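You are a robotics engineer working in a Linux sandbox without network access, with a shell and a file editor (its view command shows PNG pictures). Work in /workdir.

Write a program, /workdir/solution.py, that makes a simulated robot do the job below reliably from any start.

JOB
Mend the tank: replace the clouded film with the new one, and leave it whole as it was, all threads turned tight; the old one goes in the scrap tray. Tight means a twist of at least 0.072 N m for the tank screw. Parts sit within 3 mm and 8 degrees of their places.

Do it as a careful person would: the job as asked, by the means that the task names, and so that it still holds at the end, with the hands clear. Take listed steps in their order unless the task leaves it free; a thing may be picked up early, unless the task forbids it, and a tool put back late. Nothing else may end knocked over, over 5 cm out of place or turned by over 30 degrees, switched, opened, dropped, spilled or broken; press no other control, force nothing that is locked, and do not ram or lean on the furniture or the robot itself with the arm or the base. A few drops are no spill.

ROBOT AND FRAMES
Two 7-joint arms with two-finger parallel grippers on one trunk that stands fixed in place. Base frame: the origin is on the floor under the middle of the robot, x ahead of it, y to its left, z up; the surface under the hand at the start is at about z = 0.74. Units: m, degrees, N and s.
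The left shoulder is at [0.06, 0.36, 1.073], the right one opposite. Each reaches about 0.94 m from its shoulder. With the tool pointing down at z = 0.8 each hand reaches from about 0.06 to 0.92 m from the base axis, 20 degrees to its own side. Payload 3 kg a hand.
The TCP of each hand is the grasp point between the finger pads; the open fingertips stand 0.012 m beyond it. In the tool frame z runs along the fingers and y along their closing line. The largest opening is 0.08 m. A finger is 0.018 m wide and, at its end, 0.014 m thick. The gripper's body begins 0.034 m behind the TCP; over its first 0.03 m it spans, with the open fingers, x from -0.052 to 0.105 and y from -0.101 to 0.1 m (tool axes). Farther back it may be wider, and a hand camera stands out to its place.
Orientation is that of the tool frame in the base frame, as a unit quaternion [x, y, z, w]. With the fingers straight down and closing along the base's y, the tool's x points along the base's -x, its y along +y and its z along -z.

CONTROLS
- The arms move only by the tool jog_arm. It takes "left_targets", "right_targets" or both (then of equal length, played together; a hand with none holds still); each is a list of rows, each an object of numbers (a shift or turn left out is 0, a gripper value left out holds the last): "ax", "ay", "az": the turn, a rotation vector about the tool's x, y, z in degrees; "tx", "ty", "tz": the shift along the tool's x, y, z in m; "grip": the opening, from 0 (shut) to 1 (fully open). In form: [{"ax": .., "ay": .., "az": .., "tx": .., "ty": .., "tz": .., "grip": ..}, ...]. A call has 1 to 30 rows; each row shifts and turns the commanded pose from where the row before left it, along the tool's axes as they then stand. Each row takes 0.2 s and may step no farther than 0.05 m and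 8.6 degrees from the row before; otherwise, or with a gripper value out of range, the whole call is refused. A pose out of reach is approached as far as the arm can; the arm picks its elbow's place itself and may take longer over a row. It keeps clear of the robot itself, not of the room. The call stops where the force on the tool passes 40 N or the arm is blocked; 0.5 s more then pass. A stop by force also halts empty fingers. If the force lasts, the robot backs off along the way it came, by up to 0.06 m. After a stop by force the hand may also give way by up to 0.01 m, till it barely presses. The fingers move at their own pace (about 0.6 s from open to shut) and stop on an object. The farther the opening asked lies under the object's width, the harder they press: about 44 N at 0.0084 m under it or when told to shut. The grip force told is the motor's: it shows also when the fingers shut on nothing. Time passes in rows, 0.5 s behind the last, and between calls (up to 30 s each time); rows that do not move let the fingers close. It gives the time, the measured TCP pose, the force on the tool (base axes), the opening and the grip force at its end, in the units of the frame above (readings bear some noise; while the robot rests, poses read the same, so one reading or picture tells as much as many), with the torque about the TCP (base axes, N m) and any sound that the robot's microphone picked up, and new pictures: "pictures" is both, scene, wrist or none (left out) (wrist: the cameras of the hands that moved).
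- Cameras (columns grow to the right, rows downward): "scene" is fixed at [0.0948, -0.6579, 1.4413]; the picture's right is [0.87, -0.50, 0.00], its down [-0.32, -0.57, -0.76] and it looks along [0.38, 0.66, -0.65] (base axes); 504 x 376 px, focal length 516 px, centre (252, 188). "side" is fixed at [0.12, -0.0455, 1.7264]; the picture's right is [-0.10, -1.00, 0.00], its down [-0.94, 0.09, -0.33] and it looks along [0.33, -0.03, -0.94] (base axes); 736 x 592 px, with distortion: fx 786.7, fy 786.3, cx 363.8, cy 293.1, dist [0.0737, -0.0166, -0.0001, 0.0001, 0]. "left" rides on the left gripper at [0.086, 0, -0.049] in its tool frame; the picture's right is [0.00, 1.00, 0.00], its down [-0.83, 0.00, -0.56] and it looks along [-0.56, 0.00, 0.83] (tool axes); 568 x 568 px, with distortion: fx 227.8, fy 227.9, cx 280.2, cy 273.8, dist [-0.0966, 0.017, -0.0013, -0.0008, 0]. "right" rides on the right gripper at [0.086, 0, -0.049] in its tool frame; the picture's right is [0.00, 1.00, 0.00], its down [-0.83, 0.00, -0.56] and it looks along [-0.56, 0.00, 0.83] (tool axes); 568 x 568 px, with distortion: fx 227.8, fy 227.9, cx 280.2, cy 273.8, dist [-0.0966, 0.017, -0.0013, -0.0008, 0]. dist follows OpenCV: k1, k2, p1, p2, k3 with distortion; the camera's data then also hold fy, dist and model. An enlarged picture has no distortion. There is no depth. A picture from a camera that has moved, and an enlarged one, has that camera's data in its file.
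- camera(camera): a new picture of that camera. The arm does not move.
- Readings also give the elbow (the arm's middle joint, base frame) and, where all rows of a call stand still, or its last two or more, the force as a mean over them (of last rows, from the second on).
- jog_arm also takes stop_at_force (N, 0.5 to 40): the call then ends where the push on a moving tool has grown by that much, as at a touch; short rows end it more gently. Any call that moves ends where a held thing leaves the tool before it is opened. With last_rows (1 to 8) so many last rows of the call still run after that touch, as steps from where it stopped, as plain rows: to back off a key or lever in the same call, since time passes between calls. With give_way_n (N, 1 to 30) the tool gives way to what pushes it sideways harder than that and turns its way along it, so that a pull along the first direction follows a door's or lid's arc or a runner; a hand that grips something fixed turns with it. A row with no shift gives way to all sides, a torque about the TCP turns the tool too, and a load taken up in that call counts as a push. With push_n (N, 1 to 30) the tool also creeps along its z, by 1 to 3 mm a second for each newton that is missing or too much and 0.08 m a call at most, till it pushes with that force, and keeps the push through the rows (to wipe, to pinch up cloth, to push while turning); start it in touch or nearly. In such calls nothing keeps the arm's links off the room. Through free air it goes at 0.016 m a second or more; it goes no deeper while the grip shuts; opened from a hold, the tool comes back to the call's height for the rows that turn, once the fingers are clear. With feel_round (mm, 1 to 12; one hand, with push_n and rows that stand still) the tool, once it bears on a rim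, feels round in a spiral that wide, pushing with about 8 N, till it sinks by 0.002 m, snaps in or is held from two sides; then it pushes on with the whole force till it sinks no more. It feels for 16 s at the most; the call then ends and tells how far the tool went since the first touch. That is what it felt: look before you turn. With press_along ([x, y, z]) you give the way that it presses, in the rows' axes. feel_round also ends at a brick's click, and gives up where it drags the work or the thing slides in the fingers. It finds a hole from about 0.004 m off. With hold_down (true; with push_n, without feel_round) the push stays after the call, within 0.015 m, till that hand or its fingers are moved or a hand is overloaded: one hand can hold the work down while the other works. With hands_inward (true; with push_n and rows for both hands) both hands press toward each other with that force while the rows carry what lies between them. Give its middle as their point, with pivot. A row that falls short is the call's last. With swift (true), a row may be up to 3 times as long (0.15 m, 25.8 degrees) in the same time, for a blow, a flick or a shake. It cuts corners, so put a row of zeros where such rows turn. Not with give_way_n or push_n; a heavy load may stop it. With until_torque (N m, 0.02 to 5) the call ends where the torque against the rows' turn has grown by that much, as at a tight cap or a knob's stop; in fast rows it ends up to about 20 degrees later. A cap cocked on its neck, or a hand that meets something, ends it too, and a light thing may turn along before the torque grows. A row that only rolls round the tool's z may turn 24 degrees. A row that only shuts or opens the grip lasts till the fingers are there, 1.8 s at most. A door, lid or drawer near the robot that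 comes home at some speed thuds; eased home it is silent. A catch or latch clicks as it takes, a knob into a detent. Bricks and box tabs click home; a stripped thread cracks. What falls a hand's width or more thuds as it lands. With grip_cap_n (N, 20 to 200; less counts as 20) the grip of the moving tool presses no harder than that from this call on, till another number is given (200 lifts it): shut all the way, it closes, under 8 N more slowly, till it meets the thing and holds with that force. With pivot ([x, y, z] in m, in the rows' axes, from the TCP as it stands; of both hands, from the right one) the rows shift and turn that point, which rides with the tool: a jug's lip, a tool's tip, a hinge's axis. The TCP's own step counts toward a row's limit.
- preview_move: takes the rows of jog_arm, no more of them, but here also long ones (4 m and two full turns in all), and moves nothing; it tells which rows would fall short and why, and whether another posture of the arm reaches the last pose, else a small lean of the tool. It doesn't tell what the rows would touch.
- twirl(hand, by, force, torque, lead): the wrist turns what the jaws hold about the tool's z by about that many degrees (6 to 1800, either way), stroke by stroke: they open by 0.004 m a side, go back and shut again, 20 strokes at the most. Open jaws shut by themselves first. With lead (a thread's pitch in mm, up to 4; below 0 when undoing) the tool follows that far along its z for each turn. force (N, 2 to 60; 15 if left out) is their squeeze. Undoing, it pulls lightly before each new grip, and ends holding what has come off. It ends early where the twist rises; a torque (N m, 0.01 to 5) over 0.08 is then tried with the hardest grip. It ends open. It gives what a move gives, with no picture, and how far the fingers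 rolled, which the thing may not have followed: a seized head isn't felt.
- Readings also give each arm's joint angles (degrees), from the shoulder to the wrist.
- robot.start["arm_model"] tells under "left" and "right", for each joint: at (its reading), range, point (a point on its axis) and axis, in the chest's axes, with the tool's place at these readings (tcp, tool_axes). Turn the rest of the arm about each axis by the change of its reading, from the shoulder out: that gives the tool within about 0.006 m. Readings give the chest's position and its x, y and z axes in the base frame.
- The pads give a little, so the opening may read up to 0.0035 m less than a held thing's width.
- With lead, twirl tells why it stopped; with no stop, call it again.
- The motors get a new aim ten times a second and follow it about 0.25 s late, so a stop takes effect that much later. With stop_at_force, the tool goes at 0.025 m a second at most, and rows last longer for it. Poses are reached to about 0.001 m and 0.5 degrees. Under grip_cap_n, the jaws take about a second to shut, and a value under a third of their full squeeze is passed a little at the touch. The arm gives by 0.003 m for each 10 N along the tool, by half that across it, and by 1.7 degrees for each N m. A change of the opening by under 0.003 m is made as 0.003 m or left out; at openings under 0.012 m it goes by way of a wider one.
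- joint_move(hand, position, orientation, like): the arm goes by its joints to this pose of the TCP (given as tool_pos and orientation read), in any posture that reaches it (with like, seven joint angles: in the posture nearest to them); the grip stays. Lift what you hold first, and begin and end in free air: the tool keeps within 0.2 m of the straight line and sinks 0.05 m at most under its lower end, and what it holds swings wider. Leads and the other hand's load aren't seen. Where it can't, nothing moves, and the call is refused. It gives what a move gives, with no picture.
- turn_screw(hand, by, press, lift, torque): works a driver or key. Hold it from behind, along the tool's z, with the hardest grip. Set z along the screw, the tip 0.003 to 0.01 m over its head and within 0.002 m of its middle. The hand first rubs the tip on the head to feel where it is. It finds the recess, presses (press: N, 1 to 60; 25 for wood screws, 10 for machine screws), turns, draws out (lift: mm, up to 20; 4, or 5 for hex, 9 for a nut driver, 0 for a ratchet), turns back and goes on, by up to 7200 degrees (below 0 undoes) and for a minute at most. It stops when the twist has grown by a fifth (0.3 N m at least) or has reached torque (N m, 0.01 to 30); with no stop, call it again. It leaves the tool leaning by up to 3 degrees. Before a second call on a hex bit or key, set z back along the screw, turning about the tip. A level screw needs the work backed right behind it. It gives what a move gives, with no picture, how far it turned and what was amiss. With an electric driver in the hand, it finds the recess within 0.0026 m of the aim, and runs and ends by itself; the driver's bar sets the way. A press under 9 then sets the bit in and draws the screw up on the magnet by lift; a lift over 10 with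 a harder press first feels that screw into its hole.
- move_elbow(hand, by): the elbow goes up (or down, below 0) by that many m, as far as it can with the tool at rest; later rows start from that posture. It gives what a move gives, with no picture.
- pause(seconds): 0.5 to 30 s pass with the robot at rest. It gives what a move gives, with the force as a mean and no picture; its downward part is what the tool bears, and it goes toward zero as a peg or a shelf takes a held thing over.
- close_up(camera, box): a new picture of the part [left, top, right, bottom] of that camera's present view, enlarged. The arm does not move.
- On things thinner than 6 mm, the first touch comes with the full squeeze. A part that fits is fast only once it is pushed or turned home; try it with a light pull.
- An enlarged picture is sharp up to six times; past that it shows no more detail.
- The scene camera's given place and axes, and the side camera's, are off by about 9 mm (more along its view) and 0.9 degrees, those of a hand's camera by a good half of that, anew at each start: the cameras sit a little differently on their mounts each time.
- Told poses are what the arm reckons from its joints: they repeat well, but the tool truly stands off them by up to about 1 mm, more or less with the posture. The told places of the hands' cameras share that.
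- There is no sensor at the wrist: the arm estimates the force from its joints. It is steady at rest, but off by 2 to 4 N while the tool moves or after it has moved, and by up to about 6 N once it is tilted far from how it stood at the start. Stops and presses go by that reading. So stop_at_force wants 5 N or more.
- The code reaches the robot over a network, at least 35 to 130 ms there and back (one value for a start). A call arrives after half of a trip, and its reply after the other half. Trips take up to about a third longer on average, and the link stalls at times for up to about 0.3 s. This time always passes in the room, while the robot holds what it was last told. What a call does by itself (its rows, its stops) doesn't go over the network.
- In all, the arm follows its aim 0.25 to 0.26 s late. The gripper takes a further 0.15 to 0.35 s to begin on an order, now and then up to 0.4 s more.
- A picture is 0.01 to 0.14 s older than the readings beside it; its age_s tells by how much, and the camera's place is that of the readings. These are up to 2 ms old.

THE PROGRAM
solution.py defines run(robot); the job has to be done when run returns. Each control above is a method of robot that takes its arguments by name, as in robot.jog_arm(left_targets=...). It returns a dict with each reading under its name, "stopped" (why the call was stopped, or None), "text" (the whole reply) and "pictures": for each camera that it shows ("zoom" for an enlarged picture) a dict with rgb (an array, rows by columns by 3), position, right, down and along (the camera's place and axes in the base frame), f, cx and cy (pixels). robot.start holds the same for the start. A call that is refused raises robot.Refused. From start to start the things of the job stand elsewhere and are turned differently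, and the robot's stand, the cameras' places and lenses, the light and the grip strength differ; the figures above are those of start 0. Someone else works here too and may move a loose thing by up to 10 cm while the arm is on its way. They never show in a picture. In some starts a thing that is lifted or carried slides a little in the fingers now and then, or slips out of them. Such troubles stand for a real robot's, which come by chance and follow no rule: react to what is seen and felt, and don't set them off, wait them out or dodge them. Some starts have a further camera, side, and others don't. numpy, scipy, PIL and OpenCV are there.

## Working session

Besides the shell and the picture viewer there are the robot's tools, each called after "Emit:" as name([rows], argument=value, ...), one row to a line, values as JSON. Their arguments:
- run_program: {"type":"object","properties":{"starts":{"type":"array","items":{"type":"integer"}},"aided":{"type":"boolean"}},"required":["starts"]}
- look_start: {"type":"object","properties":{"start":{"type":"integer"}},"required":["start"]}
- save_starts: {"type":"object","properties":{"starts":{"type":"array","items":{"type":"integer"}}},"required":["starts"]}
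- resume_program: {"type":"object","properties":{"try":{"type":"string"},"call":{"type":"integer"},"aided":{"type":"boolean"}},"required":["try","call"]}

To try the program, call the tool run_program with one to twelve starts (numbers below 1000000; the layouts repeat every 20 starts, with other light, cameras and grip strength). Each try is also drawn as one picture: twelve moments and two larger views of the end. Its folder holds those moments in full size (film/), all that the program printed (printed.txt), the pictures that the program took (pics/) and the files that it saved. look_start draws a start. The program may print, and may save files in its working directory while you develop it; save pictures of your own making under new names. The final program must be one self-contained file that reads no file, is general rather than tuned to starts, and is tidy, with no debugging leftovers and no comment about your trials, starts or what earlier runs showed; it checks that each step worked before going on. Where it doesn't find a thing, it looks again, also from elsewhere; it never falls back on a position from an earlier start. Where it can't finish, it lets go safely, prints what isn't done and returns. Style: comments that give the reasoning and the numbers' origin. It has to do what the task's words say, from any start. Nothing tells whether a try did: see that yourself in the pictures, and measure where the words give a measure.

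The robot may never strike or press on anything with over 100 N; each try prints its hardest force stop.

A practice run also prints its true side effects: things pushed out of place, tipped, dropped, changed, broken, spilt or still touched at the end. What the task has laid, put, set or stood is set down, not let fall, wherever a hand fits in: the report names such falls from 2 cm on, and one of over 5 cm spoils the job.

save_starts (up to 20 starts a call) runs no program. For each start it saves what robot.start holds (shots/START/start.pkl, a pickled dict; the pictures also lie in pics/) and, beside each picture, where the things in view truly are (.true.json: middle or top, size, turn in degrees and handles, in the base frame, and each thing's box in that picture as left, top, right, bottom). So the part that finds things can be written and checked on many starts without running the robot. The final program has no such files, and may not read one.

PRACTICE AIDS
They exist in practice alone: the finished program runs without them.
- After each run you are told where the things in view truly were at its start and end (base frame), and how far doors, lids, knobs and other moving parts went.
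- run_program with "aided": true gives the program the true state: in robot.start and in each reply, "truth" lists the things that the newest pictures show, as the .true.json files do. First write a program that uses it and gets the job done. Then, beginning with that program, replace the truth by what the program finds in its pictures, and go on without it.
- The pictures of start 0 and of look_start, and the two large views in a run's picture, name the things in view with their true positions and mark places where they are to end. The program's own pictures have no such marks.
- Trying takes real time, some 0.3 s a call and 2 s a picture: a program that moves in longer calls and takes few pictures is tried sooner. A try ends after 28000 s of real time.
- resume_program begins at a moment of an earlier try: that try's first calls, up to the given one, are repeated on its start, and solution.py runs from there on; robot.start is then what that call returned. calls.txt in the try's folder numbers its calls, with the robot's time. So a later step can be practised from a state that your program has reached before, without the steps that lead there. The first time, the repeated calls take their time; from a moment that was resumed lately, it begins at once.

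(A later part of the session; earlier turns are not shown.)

Emit:
run_program(starts=[20,21,22,23,24,25,26,27,28,29,30,31], aided=true)

```text
start 20: the program ran to its end; ended at 568 s after 300 calls; force stops 0; side effects: none; picture: runs/016_start20/film.png
truly, at the start (base frame, m): film middle [0.438, 0.14, 0.765], turned 82.0 degrees; blue clamp ring middle [0.53, -0.075, 0.782], turned -90.0 degrees; tank screw middle [0.483, -0.025, 0.78], turned -90.0 degrees; tank screw middle [0.483, -0.125, 0.78], turned -90.0 degrees; tank screw middle [0.577, -0.025, 0.78], turned -90.0 degrees; tank screw middle [0.577, -0.125, 0.78], turned -90.0 degrees; clouded film middle [0.53, -0.075, 0.783], turned -90.0 degrees; scrap tray top [0.5, -0.305, 0.753], turned 90.0 degrees; scrap tray middle [0.5, -0.305, 0.76], turned -90.0 degrees; stubby screwdriver middle [0.335, -0.242, 0.797], turned 95.0 degrees; resin tank leaflet middle [0.747, -0.097, 0.873], turned -92.0 degrees; resin tank body middle [0.53, -0.075, 0.769], turned -90.0 degrees; resin tank parts board middle [0.46, -0.075, 0.759], turned -90.0 degrees; teal work t-shirt middle [0.799, 0.315, 0.781], its own corners (two of the hem, then the upper outer ends) [[0.843, 0.451, 0.742], [0.817, 0.315, 0.741], [0.722, 0.401, 0.743], [0.878, 0.385, 0.741]], the middle of its top edge [0.79, 0.176, 0.749], 13% lying open; folded teal t-shirt middle [0.477, 0.441, 0.769], turned -89.0 degrees; folded teal t-shirt middle [0.494, 0.446, 0.749], turned -91.0 degrees
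truly, at the end (base frame, m): film middle [0.586, -0.091, 0.764], turned 77.0 degrees; blue clamp ring middle [0.507, -0.32, 0.753], turned -94.0 degrees; tank screw middle [0.462, -0.265, 0.758], turned -111.0 degrees; tank screw middle [0.455, -0.365, 0.758], turned -153.0 degrees; tank screw middle [0.559, -0.272, 0.758], turned -153.0 degrees; tank screw middle [0.549, -0.371, 0.758], turned -145.0 degrees; clouded film middle [0.609, -0.295, 0.783], turned -130.0 degrees; scrap tray top [0.603, -0.539, 0.753], turned 85.0 degrees; stubby screwdriver middle [0.446, -0.464, 0.797], turned 102.0 degrees; folded teal t-shirt middle [0.477, 0.441, 0.769], turned -89.0 degrees; folded teal t-shirt middle [0.494, 0.446, 0.749], turned -91.0 degrees; scrap tray middle [0.603, -0.539, 0.76], turned -95.0 degrees; resin tank parts board middle [0.583, -0.306, 0.759], turned -95.0 degrees; resin tank body middle [0.653, -0.312, 0.769], turned -95.0 degrees
the clouded film slipped or was held back; looking again
the clouded film is no longer where it was; looking again
the clouded film slipped or was held back; looking again
the clouded film slipped or was held back; looking again
the clouded film slipped or was held back; looking again
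the clouded film is no longer where it was; looking again
Stopped: the clouded film did not get to its place. Not done: put the clouded film in the tray, fit the new film, put the clamp ring back, drive the screws in, tighten the screws.

start 21: the program ran to its end; ended at 699 s after 294 calls; force stops 0; side effects: none; picture: runs/016_start21/film.png
truly, at the start (base frame, m): film middle [0.547, 0.228, 0.765], turned -109.0 degrees; blue clamp ring middle [0.63, 0.025, 0.782], turned -90.0 degrees; tank screw middle [0.583, 0.075, 0.78], turned -90.0 degrees; tank screw middle [0.583, -0.025, 0.78], turned -90.0 degrees; tank screw middle [0.677, 0.075, 0.78], turned -90.0 degrees; tank screw middle [0.677, -0.025, 0.78], turned -90.0 degrees; clouded film middle [0.63, 0.025, 0.783], turned -90.0 degrees; scrap tray top [0.6, -0.205, 0.753], turned 90.0 degrees; stubby screwdriver middle [0.435, -0.142, 0.797], turned 95.0 degrees; scrap tray middle [0.6, -0.205, 0.76], turned -90.0 degrees; resin tank parts board middle [0.56, 0.025, 0.759], turned -90.0 degrees; resin tank body middle [0.63, 0.025, 0.769], turned -90.0 degrees; resin tank leaflet middle [0.861, -0.025, 0.873], turned -84.0 degrees
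truly, at the end (base frame, m): film middle [0.629, 0.03, 0.783], turned 90.0 degrees; blue clamp ring middle [0.629, 0.031, 0.782], turned -90.0 degrees; tank screw middle [0.582, 0.08, 0.78], turned -118.0 degrees; tank screw middle [0.598, -0.002, 0.78], turned -27.0 degrees; tank screw middle [0.676, 0.08, 0.781], turned 40.0 degrees; tank screw middle [0.676, -0.02, 0.781], turned 175.0 degrees; clouded film middle [0.598, -0.201, 0.761], turned 0.0 degrees; scrap tray top [0.6, -0.201, 0.753], turned 90.0 degrees; stubby screwdriver middle [0.434, -0.138, 0.797], turned 95.0 degrees; scrap tray middle [0.6, -0.201, 0.76], turned -90.0 degrees
Stopped: row 22 steps farther than a row can; nothing moved. Not done: tighten the screws.
The hands may not be clear: the left hand could not get to [0.38 0.43 1.05].

start 22: the program ran to its end; ended at 762 s after 297 calls; force stops 0; side effects: none; picture: runs/016_start22/film.png
truly, at the start (base frame, m): film middle [0.421, 0.352, 0.766], turned 176.0 degrees; blue clamp ring middle [0.53, 0.125, 0.782], turned -90.0 degrees; tank screw middle [0.483, 0.175, 0.78], turned -90.0 degrees; tank screw middle [0.483, 0.075, 0.78], turned -90.0 degrees; tank screw middle [0.577, 0.175, 0.78], turned -90.0 degrees; tank screw middle [0.577, 0.075, 0.78], turned -90.0 degrees; clouded film middle [0.53, 0.125, 0.783], turned -90.0 degrees; scrap tray top [0.5, -0.105, 0.753], turned 90.0 degrees; resin tank leaflet middle [0.747, 0.05, 0.873], turned -91.0 degrees; folded teal t-shirt middle [0.477, 0.641, 0.769], turned -89.0 degrees; folded teal t-shirt middle [0.494, 0.646, 0.749], turned -91.0 degrees; scrap tray middle [0.5, -0.105, 0.76], turned -90.0 degrees; resin tank body middle [0.53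, 0.125, 0.769], turned -90.0 degrees; teal work t-shirt middle [0.799, 0.515, 0.781], its own corners (two of the hem, then the upper outer ends) [[0.843, 0.651, 0.742], [0.817, 0.515, 0.741], [0.722, 0.601, 0.743], [0.878, 0.585, 0.741]], the middle of its top edge [0.79, 0.376, 0.749], 13% lying open; stubby screwdriver middle [0.335, -0.042, 0.797], turned 95.0 degrees; resin tank parts board middle [0.46, 0.125, 0.759], turned -90.0 degrees
truly, at the end (base frame, m): film middle [0.528, 0.124, 0.783], turned 90.0 degrees; blue clamp ring middle [0.528, 0.125, 0.782], turned -90.0 degrees; tank screw middle [0.481, 0.175, 0.78], turned -129.0 degrees; tank screw middle [0.481, 0.075, 0.781], turned -146.0 degrees; tank screw middle [0.575, 0.175, 0.781], turned -139.0 degrees; tank screw middle [0.575, 0.075, 0.781], turned 29.0 degrees; clouded film middle [0.497, -0.104, 0.761], turned 0.0 degrees; scrap tray top [0.498, -0.105, 0.753], turned 90.0 degrees; stubby screwdriver middle [0.333, -0.041, 0.797], turned 95.0 degrees; scrap tray middle [0.498, -0.105, 0.76], turned -90.0 degrees; resin tank parts board middle [0.458, 0.126, 0.759], turned -90.0 degrees
Stopped: row 22 steps farther than a row can; nothing moved. Not done: tighten the screws.
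The hands may not be clear: the left hand could not get to [0.38 0.52 1.05].

start 23: the program ran to its end; ended at 847 s after 377 calls; force stops 0; side effects: none; picture: runs/016_start23/film.png
truly, at the start (base frame, m): film middle [0.497, 0.114, 0.766], turned -177.0 degrees; blue clamp ring middle [0.53, -0.075, 0.782], turned -90.0 degrees; tank screw middle [0.483, -0.025, 0.78], turned -90.0 degrees; tank screw middle [0.483, -0.125, 0.78], turned -90.0 degrees; tank screw middle [0.577, -0.025, 0.78], turned -90.0 degrees; tank screw middle [0.577, -0.125, 0.78], turned -90.0 degrees; clouded film middle [0.53, -0.075, 0.783], turned -90.0 degrees; scrap tray top [0.5, -0.305, 0.753], turned 90.0 degrees; scrap tray middle [0.5, -0.305, 0.76], turned -90.0 degrees; stubby screwdriver middle [0.335, -0.242, 0.797], turned 95.0 degrees; teal work t-shirt middle [0.799, 0.315, 0.781], its own corners (two of the hem, then the upper outer ends) [[0.843, 0.451, 0.742], [0.817, 0.315, 0.741], [0.722, 0.401, 0.743], [0.878, 0.385, 0.741]], the middle of its top edge [0.79, 0.176, 0.749], 13% lying open; resin tank body middle [0.53, -0.075, 0.769], turned -90.0 degrees; folded teal t-shirt middle [0.477, 0.441, 0.769], turned -89.0 degrees; resin tank leaflet middle [0.755, -0.067, 0.873], turned -91.0 degrees; resin tank parts board middle [0.46, -0.075, 0.759], turned -90.0 degrees; folded teal t-shirt middle [0.494, 0.446, 0.749], turned -91.0 degrees
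truly, at the end (base frame, m): film middle [0.528, -0.075, 0.783], turned 90.0 degrees; blue clamp ring middle [0.528, -0.075, 0.782], turned -90.0 degrees; tank screw middle [0.481, -0.024, 0.78], turned -73.0 degrees; tank screw middle [0.481, -0.124, 0.781], turned 151.0 degrees; tank screw middle [0.575, -0.024, 0.781], turned 30.0 degrees; tank screw middle [0.575, -0.124, 0.781], turned 90.0 degrees; clouded film middle [0.5, -0.301, 0.761], turned 1.0 degrees; scrap tray top [0.501, -0.301, 0.753], turned 91.0 degrees; stubby screwdriver middle [0.334, -0.241, 0.797], turned 95.0 degrees; scrap tray middle [0.501, -0.301, 0.76], turned -89.0 degrees
the clouded film is not seen in the hand; looking again
the new film slipped or was held back; looking again
the new film slipped or was held back; looking again
Stopped: row 22 steps farther than a row can; nothing moved. Not done: tighten the screws.
The hands may not be clear: the left hand could not get to [0.38 0.33 1.05].

start 24: the program ran to its end; ended at 732 s after 298 calls; force stops 0; side effects: none; picture: runs/016_start24/film.png
truly, at the start (base frame, m): film middle [0.479, 0.207, 0.766], turned -123.0 degrees; blue clamp ring middle [0.58, -0.025, 0.782], turned -90.0 degrees; tank screw middle [0.533, 0.025, 0.78], turned -90.0 degrees; tank screw middle [0.533, -0.075, 0.78], turned -90.0 degrees; tank screw middle [0.627, 0.025, 0.78], turned -90.0 degrees; tank screw middle [0.627, -0.075, 0.78], turned -90.0 degrees; clouded film middle [0.58, -0.025, 0.783], turned -90.0 degrees; scrap tray top [0.55, -0.255, 0.753], turned 90.0 degrees; stubby screwdriver middle [0.385, -0.192, 0.797], turned 95.0 degrees; scrap tray middle [0.55, -0.255, 0.76], turned -90.0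 degrees; resin tank parts board middle [0.51, -0.025, 0.759], turned -90.0 degrees; resin tank body middle [0.58, -0.025, 0.769], turned -90.0 degrees; folded teal t-shirt middle [0.526, 0.491, 0.769], turned -89.0 degrees; folded teal t-shirt middle [0.543, 0.496, 0.749], turned -91.0 degrees; resin tank leaflet middle [0.801, -0.045, 0.873], turned -92.0 degrees; teal work t-shirt middle [0.849, 0.366, 0.781], its own corners (two of the hem, then the upper outer ends) [[0.893, 0.501, 0.742], [0.867, 0.365, 0.741], [0.772, 0.452, 0.743], [0.927, 0.435, 0.741]], the middle of its top edge [0.84, 0.226, 0.749], 13% lying open
truly, at the end (base frame, m): film middle [0.578, -0.019, 0.783], turned 90.0 degrees; blue clamp ring middle [0.578, -0.02, 0.782], turned -90.0 degrees; tank screw middle [0.531, 0.03, 0.78], turned 57.0 degrees; tank screw middle [0.531, -0.07, 0.781], turned 106.0 degrees; tank screw middle [0.625, 0.03, 0.781], turned -95.0 degrees; tank screw middle [0.625, -0.07, 0.781], turned 50.0 degrees; clouded film middle [0.547, -0.252, 0.761], turned 0.0 degrees; scrap tray top [0.55, -0.251, 0.753], turned 90.0 degrees; stubby screwdriver middle [0.384, -0.188, 0.797], turned 95.0 degrees; scrap tray middle [0.55, -0.251, 0.76], turned -90.0 degrees
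Stopped: row 22 steps farther than a row can; nothing moved. Not done: tighten the screws.
The hands may not be clear: the left hand could not get to [0.38 0.38 1.05].

start 25: the program ran to its end; ended at 565 s after 277 calls; force stops 0; side effects: none; picture: runs/016_start25/film.png
truly, at the start (base frame, m): film middle [0.513, 0.254, 0.766], turned -148.0 degrees; blue clamp ring middle [0.53, 0.025, 0.782], turned -90.0 degrees; tank screw middle [0.483, 0.075, 0.78], turned -90.0 degrees; tank screw middle [0.483, -0.025, 0.78], turned -90.0 degrees; tank screw middle [0.577, 0.075, 0.78], turned -90.0 degrees; tank screw middle [0.577, -0.025, 0.78], turned -90.0 degrees; clouded film middle [0.53, 0.025, 0.783], turned -90.0 degrees; scrap tray top [0.5, -0.205, 0.753], turned 90.0 degrees; resin tank leaflet middle [0.75, -0.013, 0.873], turned -89.0 degrees; scrap tray middle [0.5, -0.205, 0.76], turned -90.0 degrees; resin tank body middle [0.53, 0.025, 0.769], turned -90.0 degrees; stubby screwdriver middle [0.335, -0.142, 0.797], turned 95.0 degrees; resin tank parts board middle [0.46, 0.025, 0.759], turned -90.0 degrees; teal work t-shirt middle [0.799, 0.416, 0.781], its own corners (two of the hem, then the upper outer ends) [[0.843, 0.551, 0.742], [0.817, 0.415, 0.741], [0.722, 0.501, 0.743], [0.877, 0.485, 0.741]], the middle of its top edge [0.79, 0.276, 0.749], 13% lying open; folded teal t-shirt middle [0.476, 0.541, 0.769], turned -89.0 degrees; folded teal t-shirt middle [0.493, 0.546, 0.749], turned -91.0 degrees
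truly, at the end (base frame, m): film middle [0.512, 0.255, 0.766], turned -148.0 degrees; blue clamp ring middle [0.385, 0.006, 0.753], turned -90.0 degrees; tank screw middle [0.337, 0.056, 0.758], turned -65.0 degrees; tank screw middle [0.338, -0.044, 0.758], turned 29.0 degrees; tank screw middle [0.431, 0.057, 0.758], turned -108.0 degrees; tank screw middle [0.432, -0.044, 0.758], turned -109.0 degrees; clouded film middle [0.499, -0.196, 0.77], turned -6.0 degrees; scrap tray top [0.5, -0.204, 0.753], turned 90.0 degrees; folded teal t-shirt middle [0.476, 0.541, 0.769], turned -89.0 degrees; stubby screwdriver middle [0.334, -0.141, 0.797], turned 95.0 degrees; folded teal t-shirt middle [0.493, 0.546, 0.749], turned -91.0 degrees; scrap tray middle [0.5, -0.204, 0.76], turned -90.0 degrees
the clouded film is not seen in the hand; looking again
the fingers missed the clouded film; looking again
the fingers missed the clouded film; looking again
the fingers missed the clouded film; looking again
the fingers missed the clouded film; looking again
the fingers missed the clouded film; looking again
Stopped: the clouded film did not get to its place. Not done: put the clouded film in the tray, fit the new film, put the clamp ring back, drive the screws in, tighten the screws.

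start 26: the program ran to its end; ended at 702 s after 292 calls; force stops 0; side effects: none; picture: runs/016_start26/film.png
truly, at the start (base frame, m): film middle [0.542, 0.152, 0.763], turned 78.0 degrees; blue clamp ring middle [0.53, -0.075, 0.782], turned -90.0 degrees; tank screw middle [0.483, -0.025, 0.78], turned -90.0 degrees; tank screw middle [0.483, -0.125, 0.78], turned -90.0 degrees; tank screw middle [0.577, -0.025, 0.78], turned -90.0 degrees; tank screw middle [0.577, -0.125, 0.78], turned -90.0 degrees; clouded film middle [0.53, -0.075, 0.783], turned -90.0 degrees; scrap tray top [0.5, -0.305, 0.753], turned 90.0 degrees; stubby screwdriver middle [0.335, -0.242, 0.797], turned 95.0 degrees; scrap tray middle [0.5, -0.305, 0.76], turned -90.0 degrees; resin tank body middle [0.53, -0.075, 0.769], turned -90.0 degrees; resin tank leaflet middle [0.748, -0.049, 0.873], turned -93.0 degrees; resin tank parts board middle [0.46, -0.075, 0.759], turned -90.0 degrees; teal work t-shirt middle [0.799, 0.316, 0.781], its own corners (two of the hem, then the upper outer ends) [[0.843, 0.451, 0.742], [0.817, 0.315, 0.741], [0.722, 0.401, 0.743], [0.877, 0.385, 0.741]], the middle of its top edge [0.79, 0.176, 0.749], 13% lying open
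truly, at the end (base frame, m): film middle [0.53, -0.074, 0.783], turned 90.0 degrees; blue clamp ring middle [0.531, -0.074, 0.782], turned -90.0 degrees; tank screw middle [0.484, -0.024, 0.78], turned -108.0 degrees; tank screw middle [0.483, -0.124, 0.781], turned 59.0 degrees; tank screw middle [0.578, -0.025, 0.781], turned -126.0 degrees; tank screw middle [0.536, -0.14, 0.78], turned -52.0 degrees; clouded film middle [0.5, -0.306, 0.761], turned 0.0 degrees; scrap tray top [0.5, -0.305, 0.753], turned 90.0 degrees; stubby screwdriver middle [0.335, -0.242, 0.797], turned 95.0 degrees; scrap tray middle [0.5, -0.305, 0.76], turned -90.0 degrees
the fingers lost the screw; trying again
Stopped: row 22 steps farther than a row can; nothing moved. Not done: tighten the screws.
The hands may not be clear: the left hand could not get to [0.38 0.33 1.05].

start 27: the program ran to its end; ended at 722 s after 395 calls; force stops 0; side effects: none; picture: runs/016_start27/film.png
truly, at the start (base frame, m): film middle [0.457, 0.324, 0.764], turned -179.0 degrees; blue clamp ring middle [0.53, 0.125, 0.782], turned -90.0 degrees; tank screw middle [0.483, 0.175, 0.78], turned -90.0 degrees; tank screw middle [0.483, 0.075, 0.78], turned -90.0 degrees; tank screw middle [0.577, 0.175, 0.78], turned -90.0 degrees; tank screw middle [0.577, 0.075, 0.78], turned -90.0 degrees; clouded film middle [0.53, 0.125, 0.783], turned -90.0 degrees; scrap tray top [0.5, -0.105, 0.753], turned 90.0 degrees; resin tank leaflet middle [0.755, 0.143, 0.873], turned -92.0 degrees; scrap tray middle [0.5, -0.105, 0.76], turned -90.0 degrees; folded teal t-shirt middle [0.477, 0.641, 0.769], turned -89.0 degrees; resin tank body middle [0.53, 0.125, 0.769], turned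 -90.0 degrees; folded teal t-shirt middle [0.494, 0.646, 0.749], turned -91.0 degrees; stubby screwdriver middle [0.335, -0.042, 0.797], turned 95.0 degrees; resin tank parts board middle [0.46, 0.125, 0.759], turned -90.0 degrees; teal work t-shirt middle [0.799, 0.515, 0.781], its own corners (two of the hem, then the upper outer ends) [[0.843, 0.651, 0.742], [0.817, 0.515, 0.741], [0.722, 0.601, 0.743], [0.878, 0.585, 0.741]], the middle of its top edge [0.79, 0.376, 0.749], 13% lying open
truly, at the end (base frame, m): film middle [0.531, 0.126, 0.797], turned 90.0 degrees; blue clamp ring middle [0.386, 0.104, 0.753], turned -90.0 degrees; tank screw middle [0.339, 0.154, 0.758], turned -158.0 degrees; tank screw middle [0.338, 0.054, 0.758], turned -90.0 degrees; tank screw middle [0.432, 0.153, 0.758], turned -87.0 degrees; tank screw middle [0.432, 0.053, 0.758], turned -113.0 degrees; clouded film middle [0.499, -0.103, 0.761], turned 0.0 degrees; scrap tray top [0.501, -0.105, 0.753], turned 90.0 degrees; folded teal t-shirt middle [0.477, 0.641, 0.769], turned -89.0 degrees; stubby screwdriver middle [0.335, -0.044, 0.797], turned 95.0 degrees; folded teal t-shirt middle [0.494, 0.646, 0.749], turned -91.0 degrees; scrap tray middle [0.501, -0.105, 0.76], turned -90.0 degrees
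the clouded film is not seen in the hand; looking again
the new film does not go down; looking again
the tank body is nowhere in sight; looking again
the tank body is nowhere in sight; looking again
the tank body is nowhere in sight; looking again
the tank body is nowhere in sight; looking again
the tank body is nowhere in sight; looking again
Stopped: the new film did not get to its place. Not done: fit the new film, put the clamp ring back, drive the screws in, tighten the screws.

start 28: the program ran to its end; ended at 759 s after 296 calls; force stops 0; side effects: none; picture: runs/016_start28/film.png
truly, at the start (base frame, m): film middle [0.551, 0.309, 0.764], turned -1.0 degrees; blue clamp ring middle [0.63, 0.025, 0.782], turned -90.0 degrees; tank screw middle [0.583, 0.075, 0.78], turned -90.0 degrees; tank screw middle [0.583, -0.025, 0.78], turned -90.0 degrees; tank screw middle [0.677, 0.075, 0.78], turned -90.0 degrees; tank screw middle [0.677, -0.025, 0.78], turned -90.0 degrees; clouded film middle [0.63, 0.025, 0.783], turned -90.0 degrees; scrap tray top [0.6, -0.205, 0.753], turned 90.0 degrees; scrap tray middle [0.6, -0.205, 0.76], turned -90.0 degrees; stubby screwdriver middle [0.435, -0.142, 0.797], turned 95.0 degrees; resin tank body middle [0.63, 0.025, 0.769], turned -90.0 degrees; resin tank parts board middle [0.56, 0.025, 0.759], turned -90.0 degrees; resin tank leaflet middle [0.862, 0.038, 0.873], turned -89.0 degrees; folded teal t-shirt middle [0.577, 0.541, 0.769], turned -89.0 degrees; folded teal t-shirt middle [0.594, 0.546, 0.749], turned -91.0 degrees
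truly, at the end (base frame, m): film middle [0.631, 0.029, 0.783], turned -90.0 degrees; blue clamp ring middle [0.632, 0.028, 0.782], turned -90.0 degrees; tank screw middle [0.584, 0.078, 0.78], turned -84.0 degrees; tank screw middle [0.584, -0.022, 0.781], turned -88.0 degrees; tank screw middle [0.678, 0.078, 0.781], turned 113.0 degrees; tank screw middle [0.678, -0.022, 0.781], turned -179.0 degrees; clouded film middle [0.599, -0.203, 0.761], turned 0.0 degrees; scrap tray top [0.601, -0.203, 0.753], turned 90.0 degrees; stubby screwdriver middle [0.436, -0.14, 0.797], turned 95.0 degrees; scrap tray middle [0.601, -0.203, 0.76], turned -90.0 degrees
Stopped: row 22 steps farther than a row can; nothing moved. Not done: tighten the screws.
The hands may not be clear: the left hand could not get to [0.38 0.43 1.05].

start 29: the program ran to its end; ended at 759 s after 296 calls; force stops 0; side effects: none; picture: runs/016_start29/film.png
truly, at the start (base frame, m): film middle [0.507, 0.319, 0.766], turned 76.0 degrees; blue clamp ring middle [0.63, 0.125, 0.782], turned -90.0 degrees; tank screw middle [0.583, 0.175, 0.78], turned -90.0 degrees; tank screw middle [0.583, 0.075, 0.78], turned -90.0 degrees; tank screw middle [0.677, 0.175, 0.78], turned -90.0 degrees; tank screw middle [0.677, 0.075, 0.78], turned -90.0 degrees; clouded film middle [0.63, 0.125, 0.783], turned -90.0 degrees; scrap tray top [0.6, -0.105, 0.753], turned 90.0 degrees; stubby screwdriver middle [0.435, -0.042, 0.797], turned 95.0 degrees; scrap tray middle [0.6, -0.105, 0.76], turned -90.0 degrees; resin tank parts board middle [0.56, 0.125, 0.759], turned -90.0 degrees; resin tank body middle [0.63, 0.125, 0.769], turned -90.0 degrees
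truly, at the end (base frame, m): film middle [0.627, 0.121, 0.783], turned -90.0 degrees; blue clamp ring middle [0.626, 0.121, 0.782], turned -90.0 degrees; tank screw middle [0.58, 0.172, 0.78], turned -111.0 degrees; tank screw middle [0.58, 0.072, 0.781], turned -76.0 degrees; tank screw middle [0.674, 0.172, 0.781], turned 87.0 degrees; tank screw middle [0.674, 0.072, 0.781], turned -19.0 degrees; clouded film middle [0.595, -0.107, 0.761], turned 0.0 degrees; scrap tray top [0.597, -0.107, 0.753], turned 90.0 degrees; stubby screwdriver middle [0.432, -0.044, 0.797], turned 95.0 degrees; scrap tray middle [0.597, -0.107, 0.76], turned -90.0 degrees
Stopped: row 22 steps farther than a row can; nothing moved. Not done: tighten the screws.
The hands may not be clear: the left hand could not get to [0.38 0.52 1.05].

start 30: the program ran to its end; ended at 816 s after 445 calls; force stops 0; side effects: none; picture: runs/016_start30/film.png
truly, at the start (base frame, m): film middle [0.513, 0.386, 0.766], turned -170.0 degrees; blue clamp ring middle [0.53, 0.125, 0.782], turned -90.0 degrees; tank screw middle [0.483, 0.175, 0.78], turned -90.0 degrees; tank screw middle [0.483, 0.075, 0.78], turned -90.0 degrees; tank screw middle [0.577, 0.175, 0.78], turned -90.0 degrees; tank screw middle [0.577, 0.075, 0.78], turned -90.0 degrees; clouded film middle [0.53, 0.125, 0.783], turned -90.0 degrees; scrap tray top [0.5, -0.105, 0.753], turned 90.0 degrees; resin tank leaflet middle [0.754, 0.112, 0.873], turned -89.0 degrees; scrap tray middle [0.5, -0.105, 0.76], turned -90.0 degrees; resin tank body middle [0.53, 0.125, 0.769], turned -90.0 degrees; stubby screwdriver middle [0.335, -0.042, 0.797], turned 95.0 degrees; resin tank parts board middle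 [0.46, 0.125, 0.759], turned -90.0 degrees; folded teal t-shirt middle [0.477, 0.641, 0.769], turned -89.0 degrees; folded teal t-shirt middle [0.494, 0.646, 0.749], turned -91.0 degrees; teal work t-shirt middle [0.799, 0.515, 0.781], its own corners (two of the hem, then the upper outer ends) [[0.843, 0.651, 0.742], [0.817, 0.515, 0.741], [0.722, 0.601, 0.743], [0.878, 0.585, 0.741]], the middle of its top edge [0.79, 0.376, 0.749], 13% lying open
truly, at the end (base frame, m): film middle [0.537, 0.124, 0.796], turned -90.0 degrees; blue clamp ring middle [0.385, 0.104, 0.753], turned -90.0 degrees; tank screw middle [0.339, 0.153, 0.758], turned -54.0 degrees; tank screw middle [0.339, 0.053, 0.758], turned -103.0 degrees; tank screw middle [0.433, 0.153, 0.758], turned -55.0 degrees; tank screw middle [0.433, 0.053, 0.758], turned 100.0 degrees; clouded film middle [0.498, -0.106, 0.761], turned 0.0 degrees; scrap tray top [0.5, -0.107, 0.753], turned 90.0 degrees; folded teal t-shirt middle [0.477, 0.641, 0.769], turned -89.0 degrees; stubby screwdriver middle [0.335, -0.044, 0.797], turned 97.0 degrees; folded teal t-shirt middle [0.494, 0.646, 0.749], turned -91.0 degrees; scrap tray middle [0.5, -0.107, 0.76], turned -90.0 degrees
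the clouded film slipped or was held back; looking again
the clouded film slipped or was held back; looking again
the new film does not go down; looking again
the tank body is nowhere in sight; looking again
the tank body is nowhere in sight; looking again
the tank body is nowhere in sight; looking again
the tank body is nowhere in sight; looking again
Stopped: the new film did not get to its place. Not done: fit the new film, put the clamp ring back, drive the screws in, tighten the screws.

start 31: the program ran to its end; ended at 768 s after 318 calls; force stops 0; side effects: none; picture: runs/016_start31/film.png
truly, at the start (base frame, m): film middle [0.442, 0.306, 0.765], turned 56.0 degrees; blue clamp ring middle [0.53, 0.075, 0.782], turned -90.0 degrees; tank screw middle [0.483, 0.125, 0.78], turned -90.0 degrees; tank screw middle [0.483, 0.025, 0.78], turned -90.0 degrees; tank screw middle [0.577, 0.125, 0.78], turned -90.0 degrees; tank screw middle [0.577, 0.025, 0.78], turned -90.0 degrees; clouded film middle [0.53, 0.075, 0.783], turned -90.0 degrees; scrap tray top [0.5, -0.155, 0.753], turned 90.0 degrees; scrap tray middle [0.5, -0.155, 0.76], turned -90.0 degrees; stubby screwdriver middle [0.335, -0.092, 0.797], turned 95.0 degrees; resin tank body middle [0.53, 0.075, 0.769], turned -90.0 degrees; resin tank parts board middle [0.46, 0.075, 0.759], turned -90.0 degrees; resin tank leaflet middle [0.756, 0.095, 0.873], turned -95.0 degrees; folded teal t-shirt middle [0.476, 0.591, 0.769], turned -89.0 degrees
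truly, at the end (base frame, m): film middle [0.527, 0.076, 0.783], turned -90.0 degrees; blue clamp ring middle [0.528, 0.076, 0.782], turned -90.0 degrees; tank screw middle [0.481, 0.126, 0.78], turned 10.0 degrees; tank screw middle [0.481, 0.026, 0.781], turned -136.0 degrees; tank screw middle [0.575, 0.126, 0.781], turned 133.0 degrees; tank screw middle [0.575, 0.026, 0.781], turned -142.0 degrees; clouded film middle [0.497, -0.154, 0.761], turned 0.0 degrees; scrap tray top [0.499, -0.154, 0.753], turned 90.0 degrees; stubby screwdriver middle [0.333, -0.091, 0.797], turned 95.0 degrees; scrap tray middle [0.499, -0.154, 0.76], turned -90.0 degrees; resin tank parts board middle [0.459, 0.076, 0.759], turned -90.0 degrees
the clouded film slipped or was held back; looking again
Stopped: row 22 steps farther than a row can; nothing moved. Not done: tighten the screws.
The hands may not be clear: the left hand could not get to [0.38 0.48 1.05].
```

```bash
cd /workdir; cat > L <<'E'
#!/bin/bash
# L run from to [width]: log lines of calls from..to
awk -v a=$2 -v b=$3 '{n=substr($1,2)+0; if(n>=a && n<=b) print}' runs/$1/log.txt | sed -E "s/ +/ /g; s/\[ /[/g; s/ \]/]/g; s/'//g" | cut -c1-${4:-260}
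E
chmod +x L; grep -E "STEP|PRINT" runs/016_start20/log.txt; ./L 016_start20 140 200 330
```

```text
[0 0] STEP find the tank
[42 62] STEP undo the screws
[114 346] STEP take the clamp ring off
[135 367] STEP put the clouded film in the tray
[153 393] PRINT the clouded film slipped or was held back; looking again
[176 419] PRINT the clouded film is no longer where it was; looking again
[201 449] PRINT the clouded film slipped or was held back; looking again
[231 483] PRINT the clouded film slipped or was held back; looking again
[261 516] PRINT the clouded film slipped or was held back; looking again
[286 548] PRINT the clouded film is no longer where it was; looking again
[298 564] PRINT Stopped: the clouded film did not get to its place. Not done: put the clouded film in the tray, fit the new film, put the clamp ring back, drive the screws in, tighten the screws.
[142 378] fit scrap_tray share 1.00 pose [499.18 -299.98 776.33] head 179.07 tilt 0.24 moved [2.76 1.13 5.33 0.02 0.24 2.07]
[143 380] r 1 at [500.8 -275.8 969.2] yaw 0 err [0.31 -0.33 -0.53 0.08 0.08 0.] F [0.6 0.4 0.8] M [0. 0.19 -0.05] open 40.0/0 J7 10.3 
[144 383] r 14 at [530.6 -175.7 817.9] yaw -90 err [-0.04 -0.2 -0.36 0. 0.16 0.33] F [1. 0.2 1.2] M [0.07 0.13 0.12] open 40.0/0 J7 112.5 
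[146 384] fit clouded_film share 0.99 pose [537.45 -71.44 784.05] head 89.30 tilt 0.31 moved [4.07 -6.51 6.29 0.18 0.25 -0.53]
[147 385] r 1 at [536.2 -172.4 812.6] yaw -91 err [-0.04 -0.96 -0.95 -0.24 -0.08 0.05] F [1.2 0.2 1.2] M [0.03 0.01 0.01] open 40.0/0 J7 112.1 
[148 387] r 4 {stop_at_force: 8} at [536.4 -171.2 799.] yaw -91 err [0.16 0.24 -0.55 -0.24 -0.08 0.05] F [-1. 0.4 1.9] M [-0.03 0.01 -0.03] open 40.0/0 J7 109.2 
[149 388] r 1 at [533.9 -170.8 798.6] yaw -91 err [-2.34 0.64 -0.95 -0.16 0.49 0.05] F [-7. -0.4 2.] M [0.26 0.11 -0.11] open 25.1/45 J7 108.8 
[150 389] r 4 at [534.3 -170.7 809.5] yaw -91 err [-1.94 0.74 -2.56 -0.16 0.49 0.05] F [-4.3 2.1 -1.1] M [-0.06 0.17 -0.18] open 25.1/44 J7 109.1 
[152 390] truth [(film,[0.44,0.139,0.765],83.0,7),(bluecl,[0.387,-0.095,0.753],-89.0,0),(tanksc,[0.341,-0.047,0.759],-107.0,8),(tanksc,[0.342,-0.147,0.759],-152.0,8),(tanksc,[0.433,-0.045,0.758],-153.0,0),(tanksc,[0.436,-0.146,0.759],-147.0,9),(clouded,[0.532,-0.075,0.788],-89.0,3),(resint,[0.532,-0.075,0.769],-89.0,0)]
[152 390] fit clouded_film share 0.95 pose [539.22 -71.63 789.33] head 89.98 tilt 3.50 moved [-0.83 -3.97 -4.35 0.01 3.3 0.6]
[152 390] HELD clouded film [-0.83 -3.97 -4.55 0.01 3.3 0.6]
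[153 393] r 16 at [593.5 -276.1 810.2] yaw -34 err [-2.71 30.47 -0.1 -0.4 -1.23 -32.07] F [-0.8 -1.1 1.3] M [0.07 -0.07 0.] open 0.0/35 J7 42.9 {stopped: stopped in row 11 (right hand): the held thing left the tool; the commanded pose is now the measured one, stopped in row 11 (right hand): the held thing left the tool; the comm
[153 393] PRINT the clouded film slipped or was held back; looking again
[154 395] r 1 at [594. -276.1 810.1] yaw -34 err [0.5 0. -0.1 -0.08 0.14 0.] F [-0.7 -0.1 0.8] M [-0.09 -0.13 -0.09] open 40.0/0 J7 42.9 
[155 395] r 1 at [593.5 -276.7 850.2] yaw -34 err [0. -0.6 -0. -0.08 0.14 0.] F [0.3 0.2 2.1] M [-0.09 0.02 -0.3] open 40.0/0 J7 42.5 
[157 396] truth [(film,[0.48,0.063,0.765],82.0,7),(bluecl,[0.426,-0.172,0.753],-90.0,0),(tanksc,[0.377,-0.12,0.759],-106.0,18),(tanksc,[0.378,-0.22,0.758],-151.0,19),(tanksc,[0.471,-0.12,0.759],-152.0,15),(tanksc,[0.472,-0.22,0.758],-144.0,19),(clouded,[0.571,-0.152,0.783],-91.0,0),(resint,[0.571,-0.152,0.769],-90.0,0)]
[157 396] fit clouded_film share 0.18 pose [535.44 -74.24 780.59] head 92.15 tilt 2.68 moved [1.27 -4.5 2.83 2.46 1.08 2.29]
[158 400] r 10 at [530.7 -75.6 969.9] yaw 0 err [-0.23 -0.1 -0.1 0. 0. 0.23] F [0.5 -1. 0.4] M [0.19 -0.11 0.01] open 40.0/0 J7 33.2 
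[162 402] fit clouded_film share 0.89 pose [567.98 -147.2 784.93] head -91.35 tilt 0.45 moved [-6.06 -8.9 19.93 0.41 0.19 -0.]
[163 404] r 8 at [498.8 -300.6 969.8] yaw 0 err [-0.38 -0.62 -0.2 0.11 0. 0.11] F [1.6 0.5 1.6] M [-0.15 0. -0.1] open 40.0/0 J7 6.7 
[167 408] fit scrap_tray share 1.00 pose [538.55 -377.99 776.04] head 178.86 tilt 0.23 moved [2.55 -1.88 5.04 -0.14 0.19 1.86]
[167 408] GRIPS [(-91, np.float64(2.23)), (89, np.float64(1.46))]
[168 410] r 5 at [538.7 -378.3 969.5] yaw 0 err [0.15 -0.31 -0.5 0. 0. 0.11] F [-0.3 -0.3 0.2] M [-0.15 -0.05 -0.28] open 40.0/0 J7 -2.3 
[172 414] fit scrap_tray share 1.00 pose [539.38 -377.01 776.47] head 178.87 tilt 0.30 moved [1.62 0.1 5.47 0.16 0.25 1.87]
[173 415] r 1 at [538.5 -378. 969.6] yaw 0 err [-0.09 0.08 -0.25 0. 0. 0.08] F [-0.3 -0.3 0.3] M [-0.15 -0.04 -0.28] open 40.0/0 J7 -2.2 
[174 418] r 14 at [565.3 -246.5 825.1] yaw -91 err [-0.2 0.72 0.01 -0.11 0.17 -0.1] F [-0.1 -0.3 -0.5] M [-0.09 -0.07 -0.24] open 40.0/0 J7 103.5 
[176 419] fit clouded_film share 0.60 pose [559.37 -148.41 784.02] head 88.78 tilt 0.81 moved [-1.42 8.58 -0.85 -0.28 -0.21 0.13]
[176 419] PRINT the clouded film is no longer where it was; looking again
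[177 420] r 1 at [565.3 -246.8 825.3] yaw -91 err [-0.14 0.2 0.2 0.01 0.04 0.09] F [0.1 -0.3 0.] M [-0.11 -0.03 -0.22] open 40.0/0 J7 103.4 
[178 421] r 1 at [565.2 -247.6 865.1] yaw -91 err [-0.24 -0.6 0. -0.07 0.12 0.09] F [0. -0.2 -0.4] M [-0.06 0.04 0.04] open 40.0/0 J7 103.5 
[180 422] fit clouded_film share 0.99 pose [577.85 -148.62 784.04] head 88.45 tilt 0.18 moved [-1.19 -9.9 -0.96 0.5 0.36 -0.2]
[181 426] r 16 at [538.9 -377.2 969.6] yaw -0 err [-0.48 -0.19 -0.4 0.34 -0.11 -0.23] F [0.9 0.4 1.6] M [-0.02 0.03 -0.09] open 40.0/0 J7 -1.7 
[185 430] fit scrap_tray share 1.00 pose [539.46 -376.87 776.26] head 178.87 tilt 0.28 moved [1.55 -0.05 5.26 0.16 0.23 1.87]
[185 430] GRIPS [(-92, np.float64(2.73)), (88, np.float64(2.0))]
[186 432] r 3 at [540. -376.5 969.2] yaw -0 err [0.54 0.37 -0.8 0.34 0. -0.46] F [1.5 0.5 1.6] M [-0.12 0.03 -0.17] open 40.0/0 J7 -1.5 
[190 435] fit scrap_tray share 1.00 pose [539.19 -376.96 776.38] head 178.88 tilt 0.24 moved [1.81 0.05 5.38 0.1 0.22 1.88]
[191 436] r 1 at [540. -376.5 969.2] yaw -0 err [0.38 0.26 -0.56 0.24 -0. -0.32] F [1.4 0.7 1.6] M [-0.14 0.04 -0.16] open 40.0/0 J7 -1.5 
[192 440] r 14 at [575.1 -249.3 824.2] yaw -92 err [-0.06 -0.76 -0.62 -0.08 0.16 -0.23] F [-0.2 -0.7 2.7] M [0.12 0.07 0.11] open 40.0/0 J7 100.6 
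[194 441] fit clouded_film share 0.99 pose [577.96 -148.21 783.83] head 88.49 tilt 0.28 moved [0.41 -0.1 -0.21 0.04 0.1 0.04]
[195 442] r 1 at [575. -248.3 813.4] yaw -92 err [-0.32 -0.12 0.07 -0.24 0.25 -0.27] F [0.1 -0.2 1.7] M [0.03 -0.06 0.08] open 40.0/0 J7 100.3 
[196 443] r 4 {stop_at_force: 8} at [575.2 -248.6 799.5] yaw -91 err [-0.12 -0.42 0.17 -0. -0.16 0.05] F [0.2 0.2 1.2] M [-0.09 -0.07 -0.07] open 40.0/0 J7 99.4 
[197 444] r 1 at [574.1 -248.5 799.2] yaw -91 err [-1.22 -0.32 -0.13 0. 0.16 0.05] F [-1.5 -0.5 0.9] M [-0.18 0.12 -0.21] open 25.1/45 J7 99.4 
[198 446] r 4 at [574.3 -248.4 811.2] yaw -91 err [-1.02 -0.22 -0.81 -0.24 0.08 0.37] F [-4.2 1.8 -2.] M [-0.25 -0.02 0.03] open 25.1/45 J7 99.8 
[200 447] truth [(film,[0.481,0.062,0.765],83.0,7),(bluecl,[0.428,-0.172,0.753],-89.0,0),(tanksc,[0.379,-0.121,0.759],-106.0,18),(tanksc,[0.381,-0.221,0.759],-151.0,17),(tanksc,[0.474,-0.12,0.759],-152.0,14),(tanksc,[0.474,-0.22,0.758],-144.0,19),(clouded,[0.573,-0.152,0.791],-89.0,3),(resint,[0.573,-0.152,0.769],-90.0,0)]
[200 447] fit clouded_film share 0.96 pose [579.6 -148.47 791.75] head 89.85 tilt 2.76 moved [0.09 -3.34 -3.52 0.23 2.5 0.98]
[200 447] HELD clouded film [0.04 -3.34 -3.9 0.23 2.66 0.98]
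```

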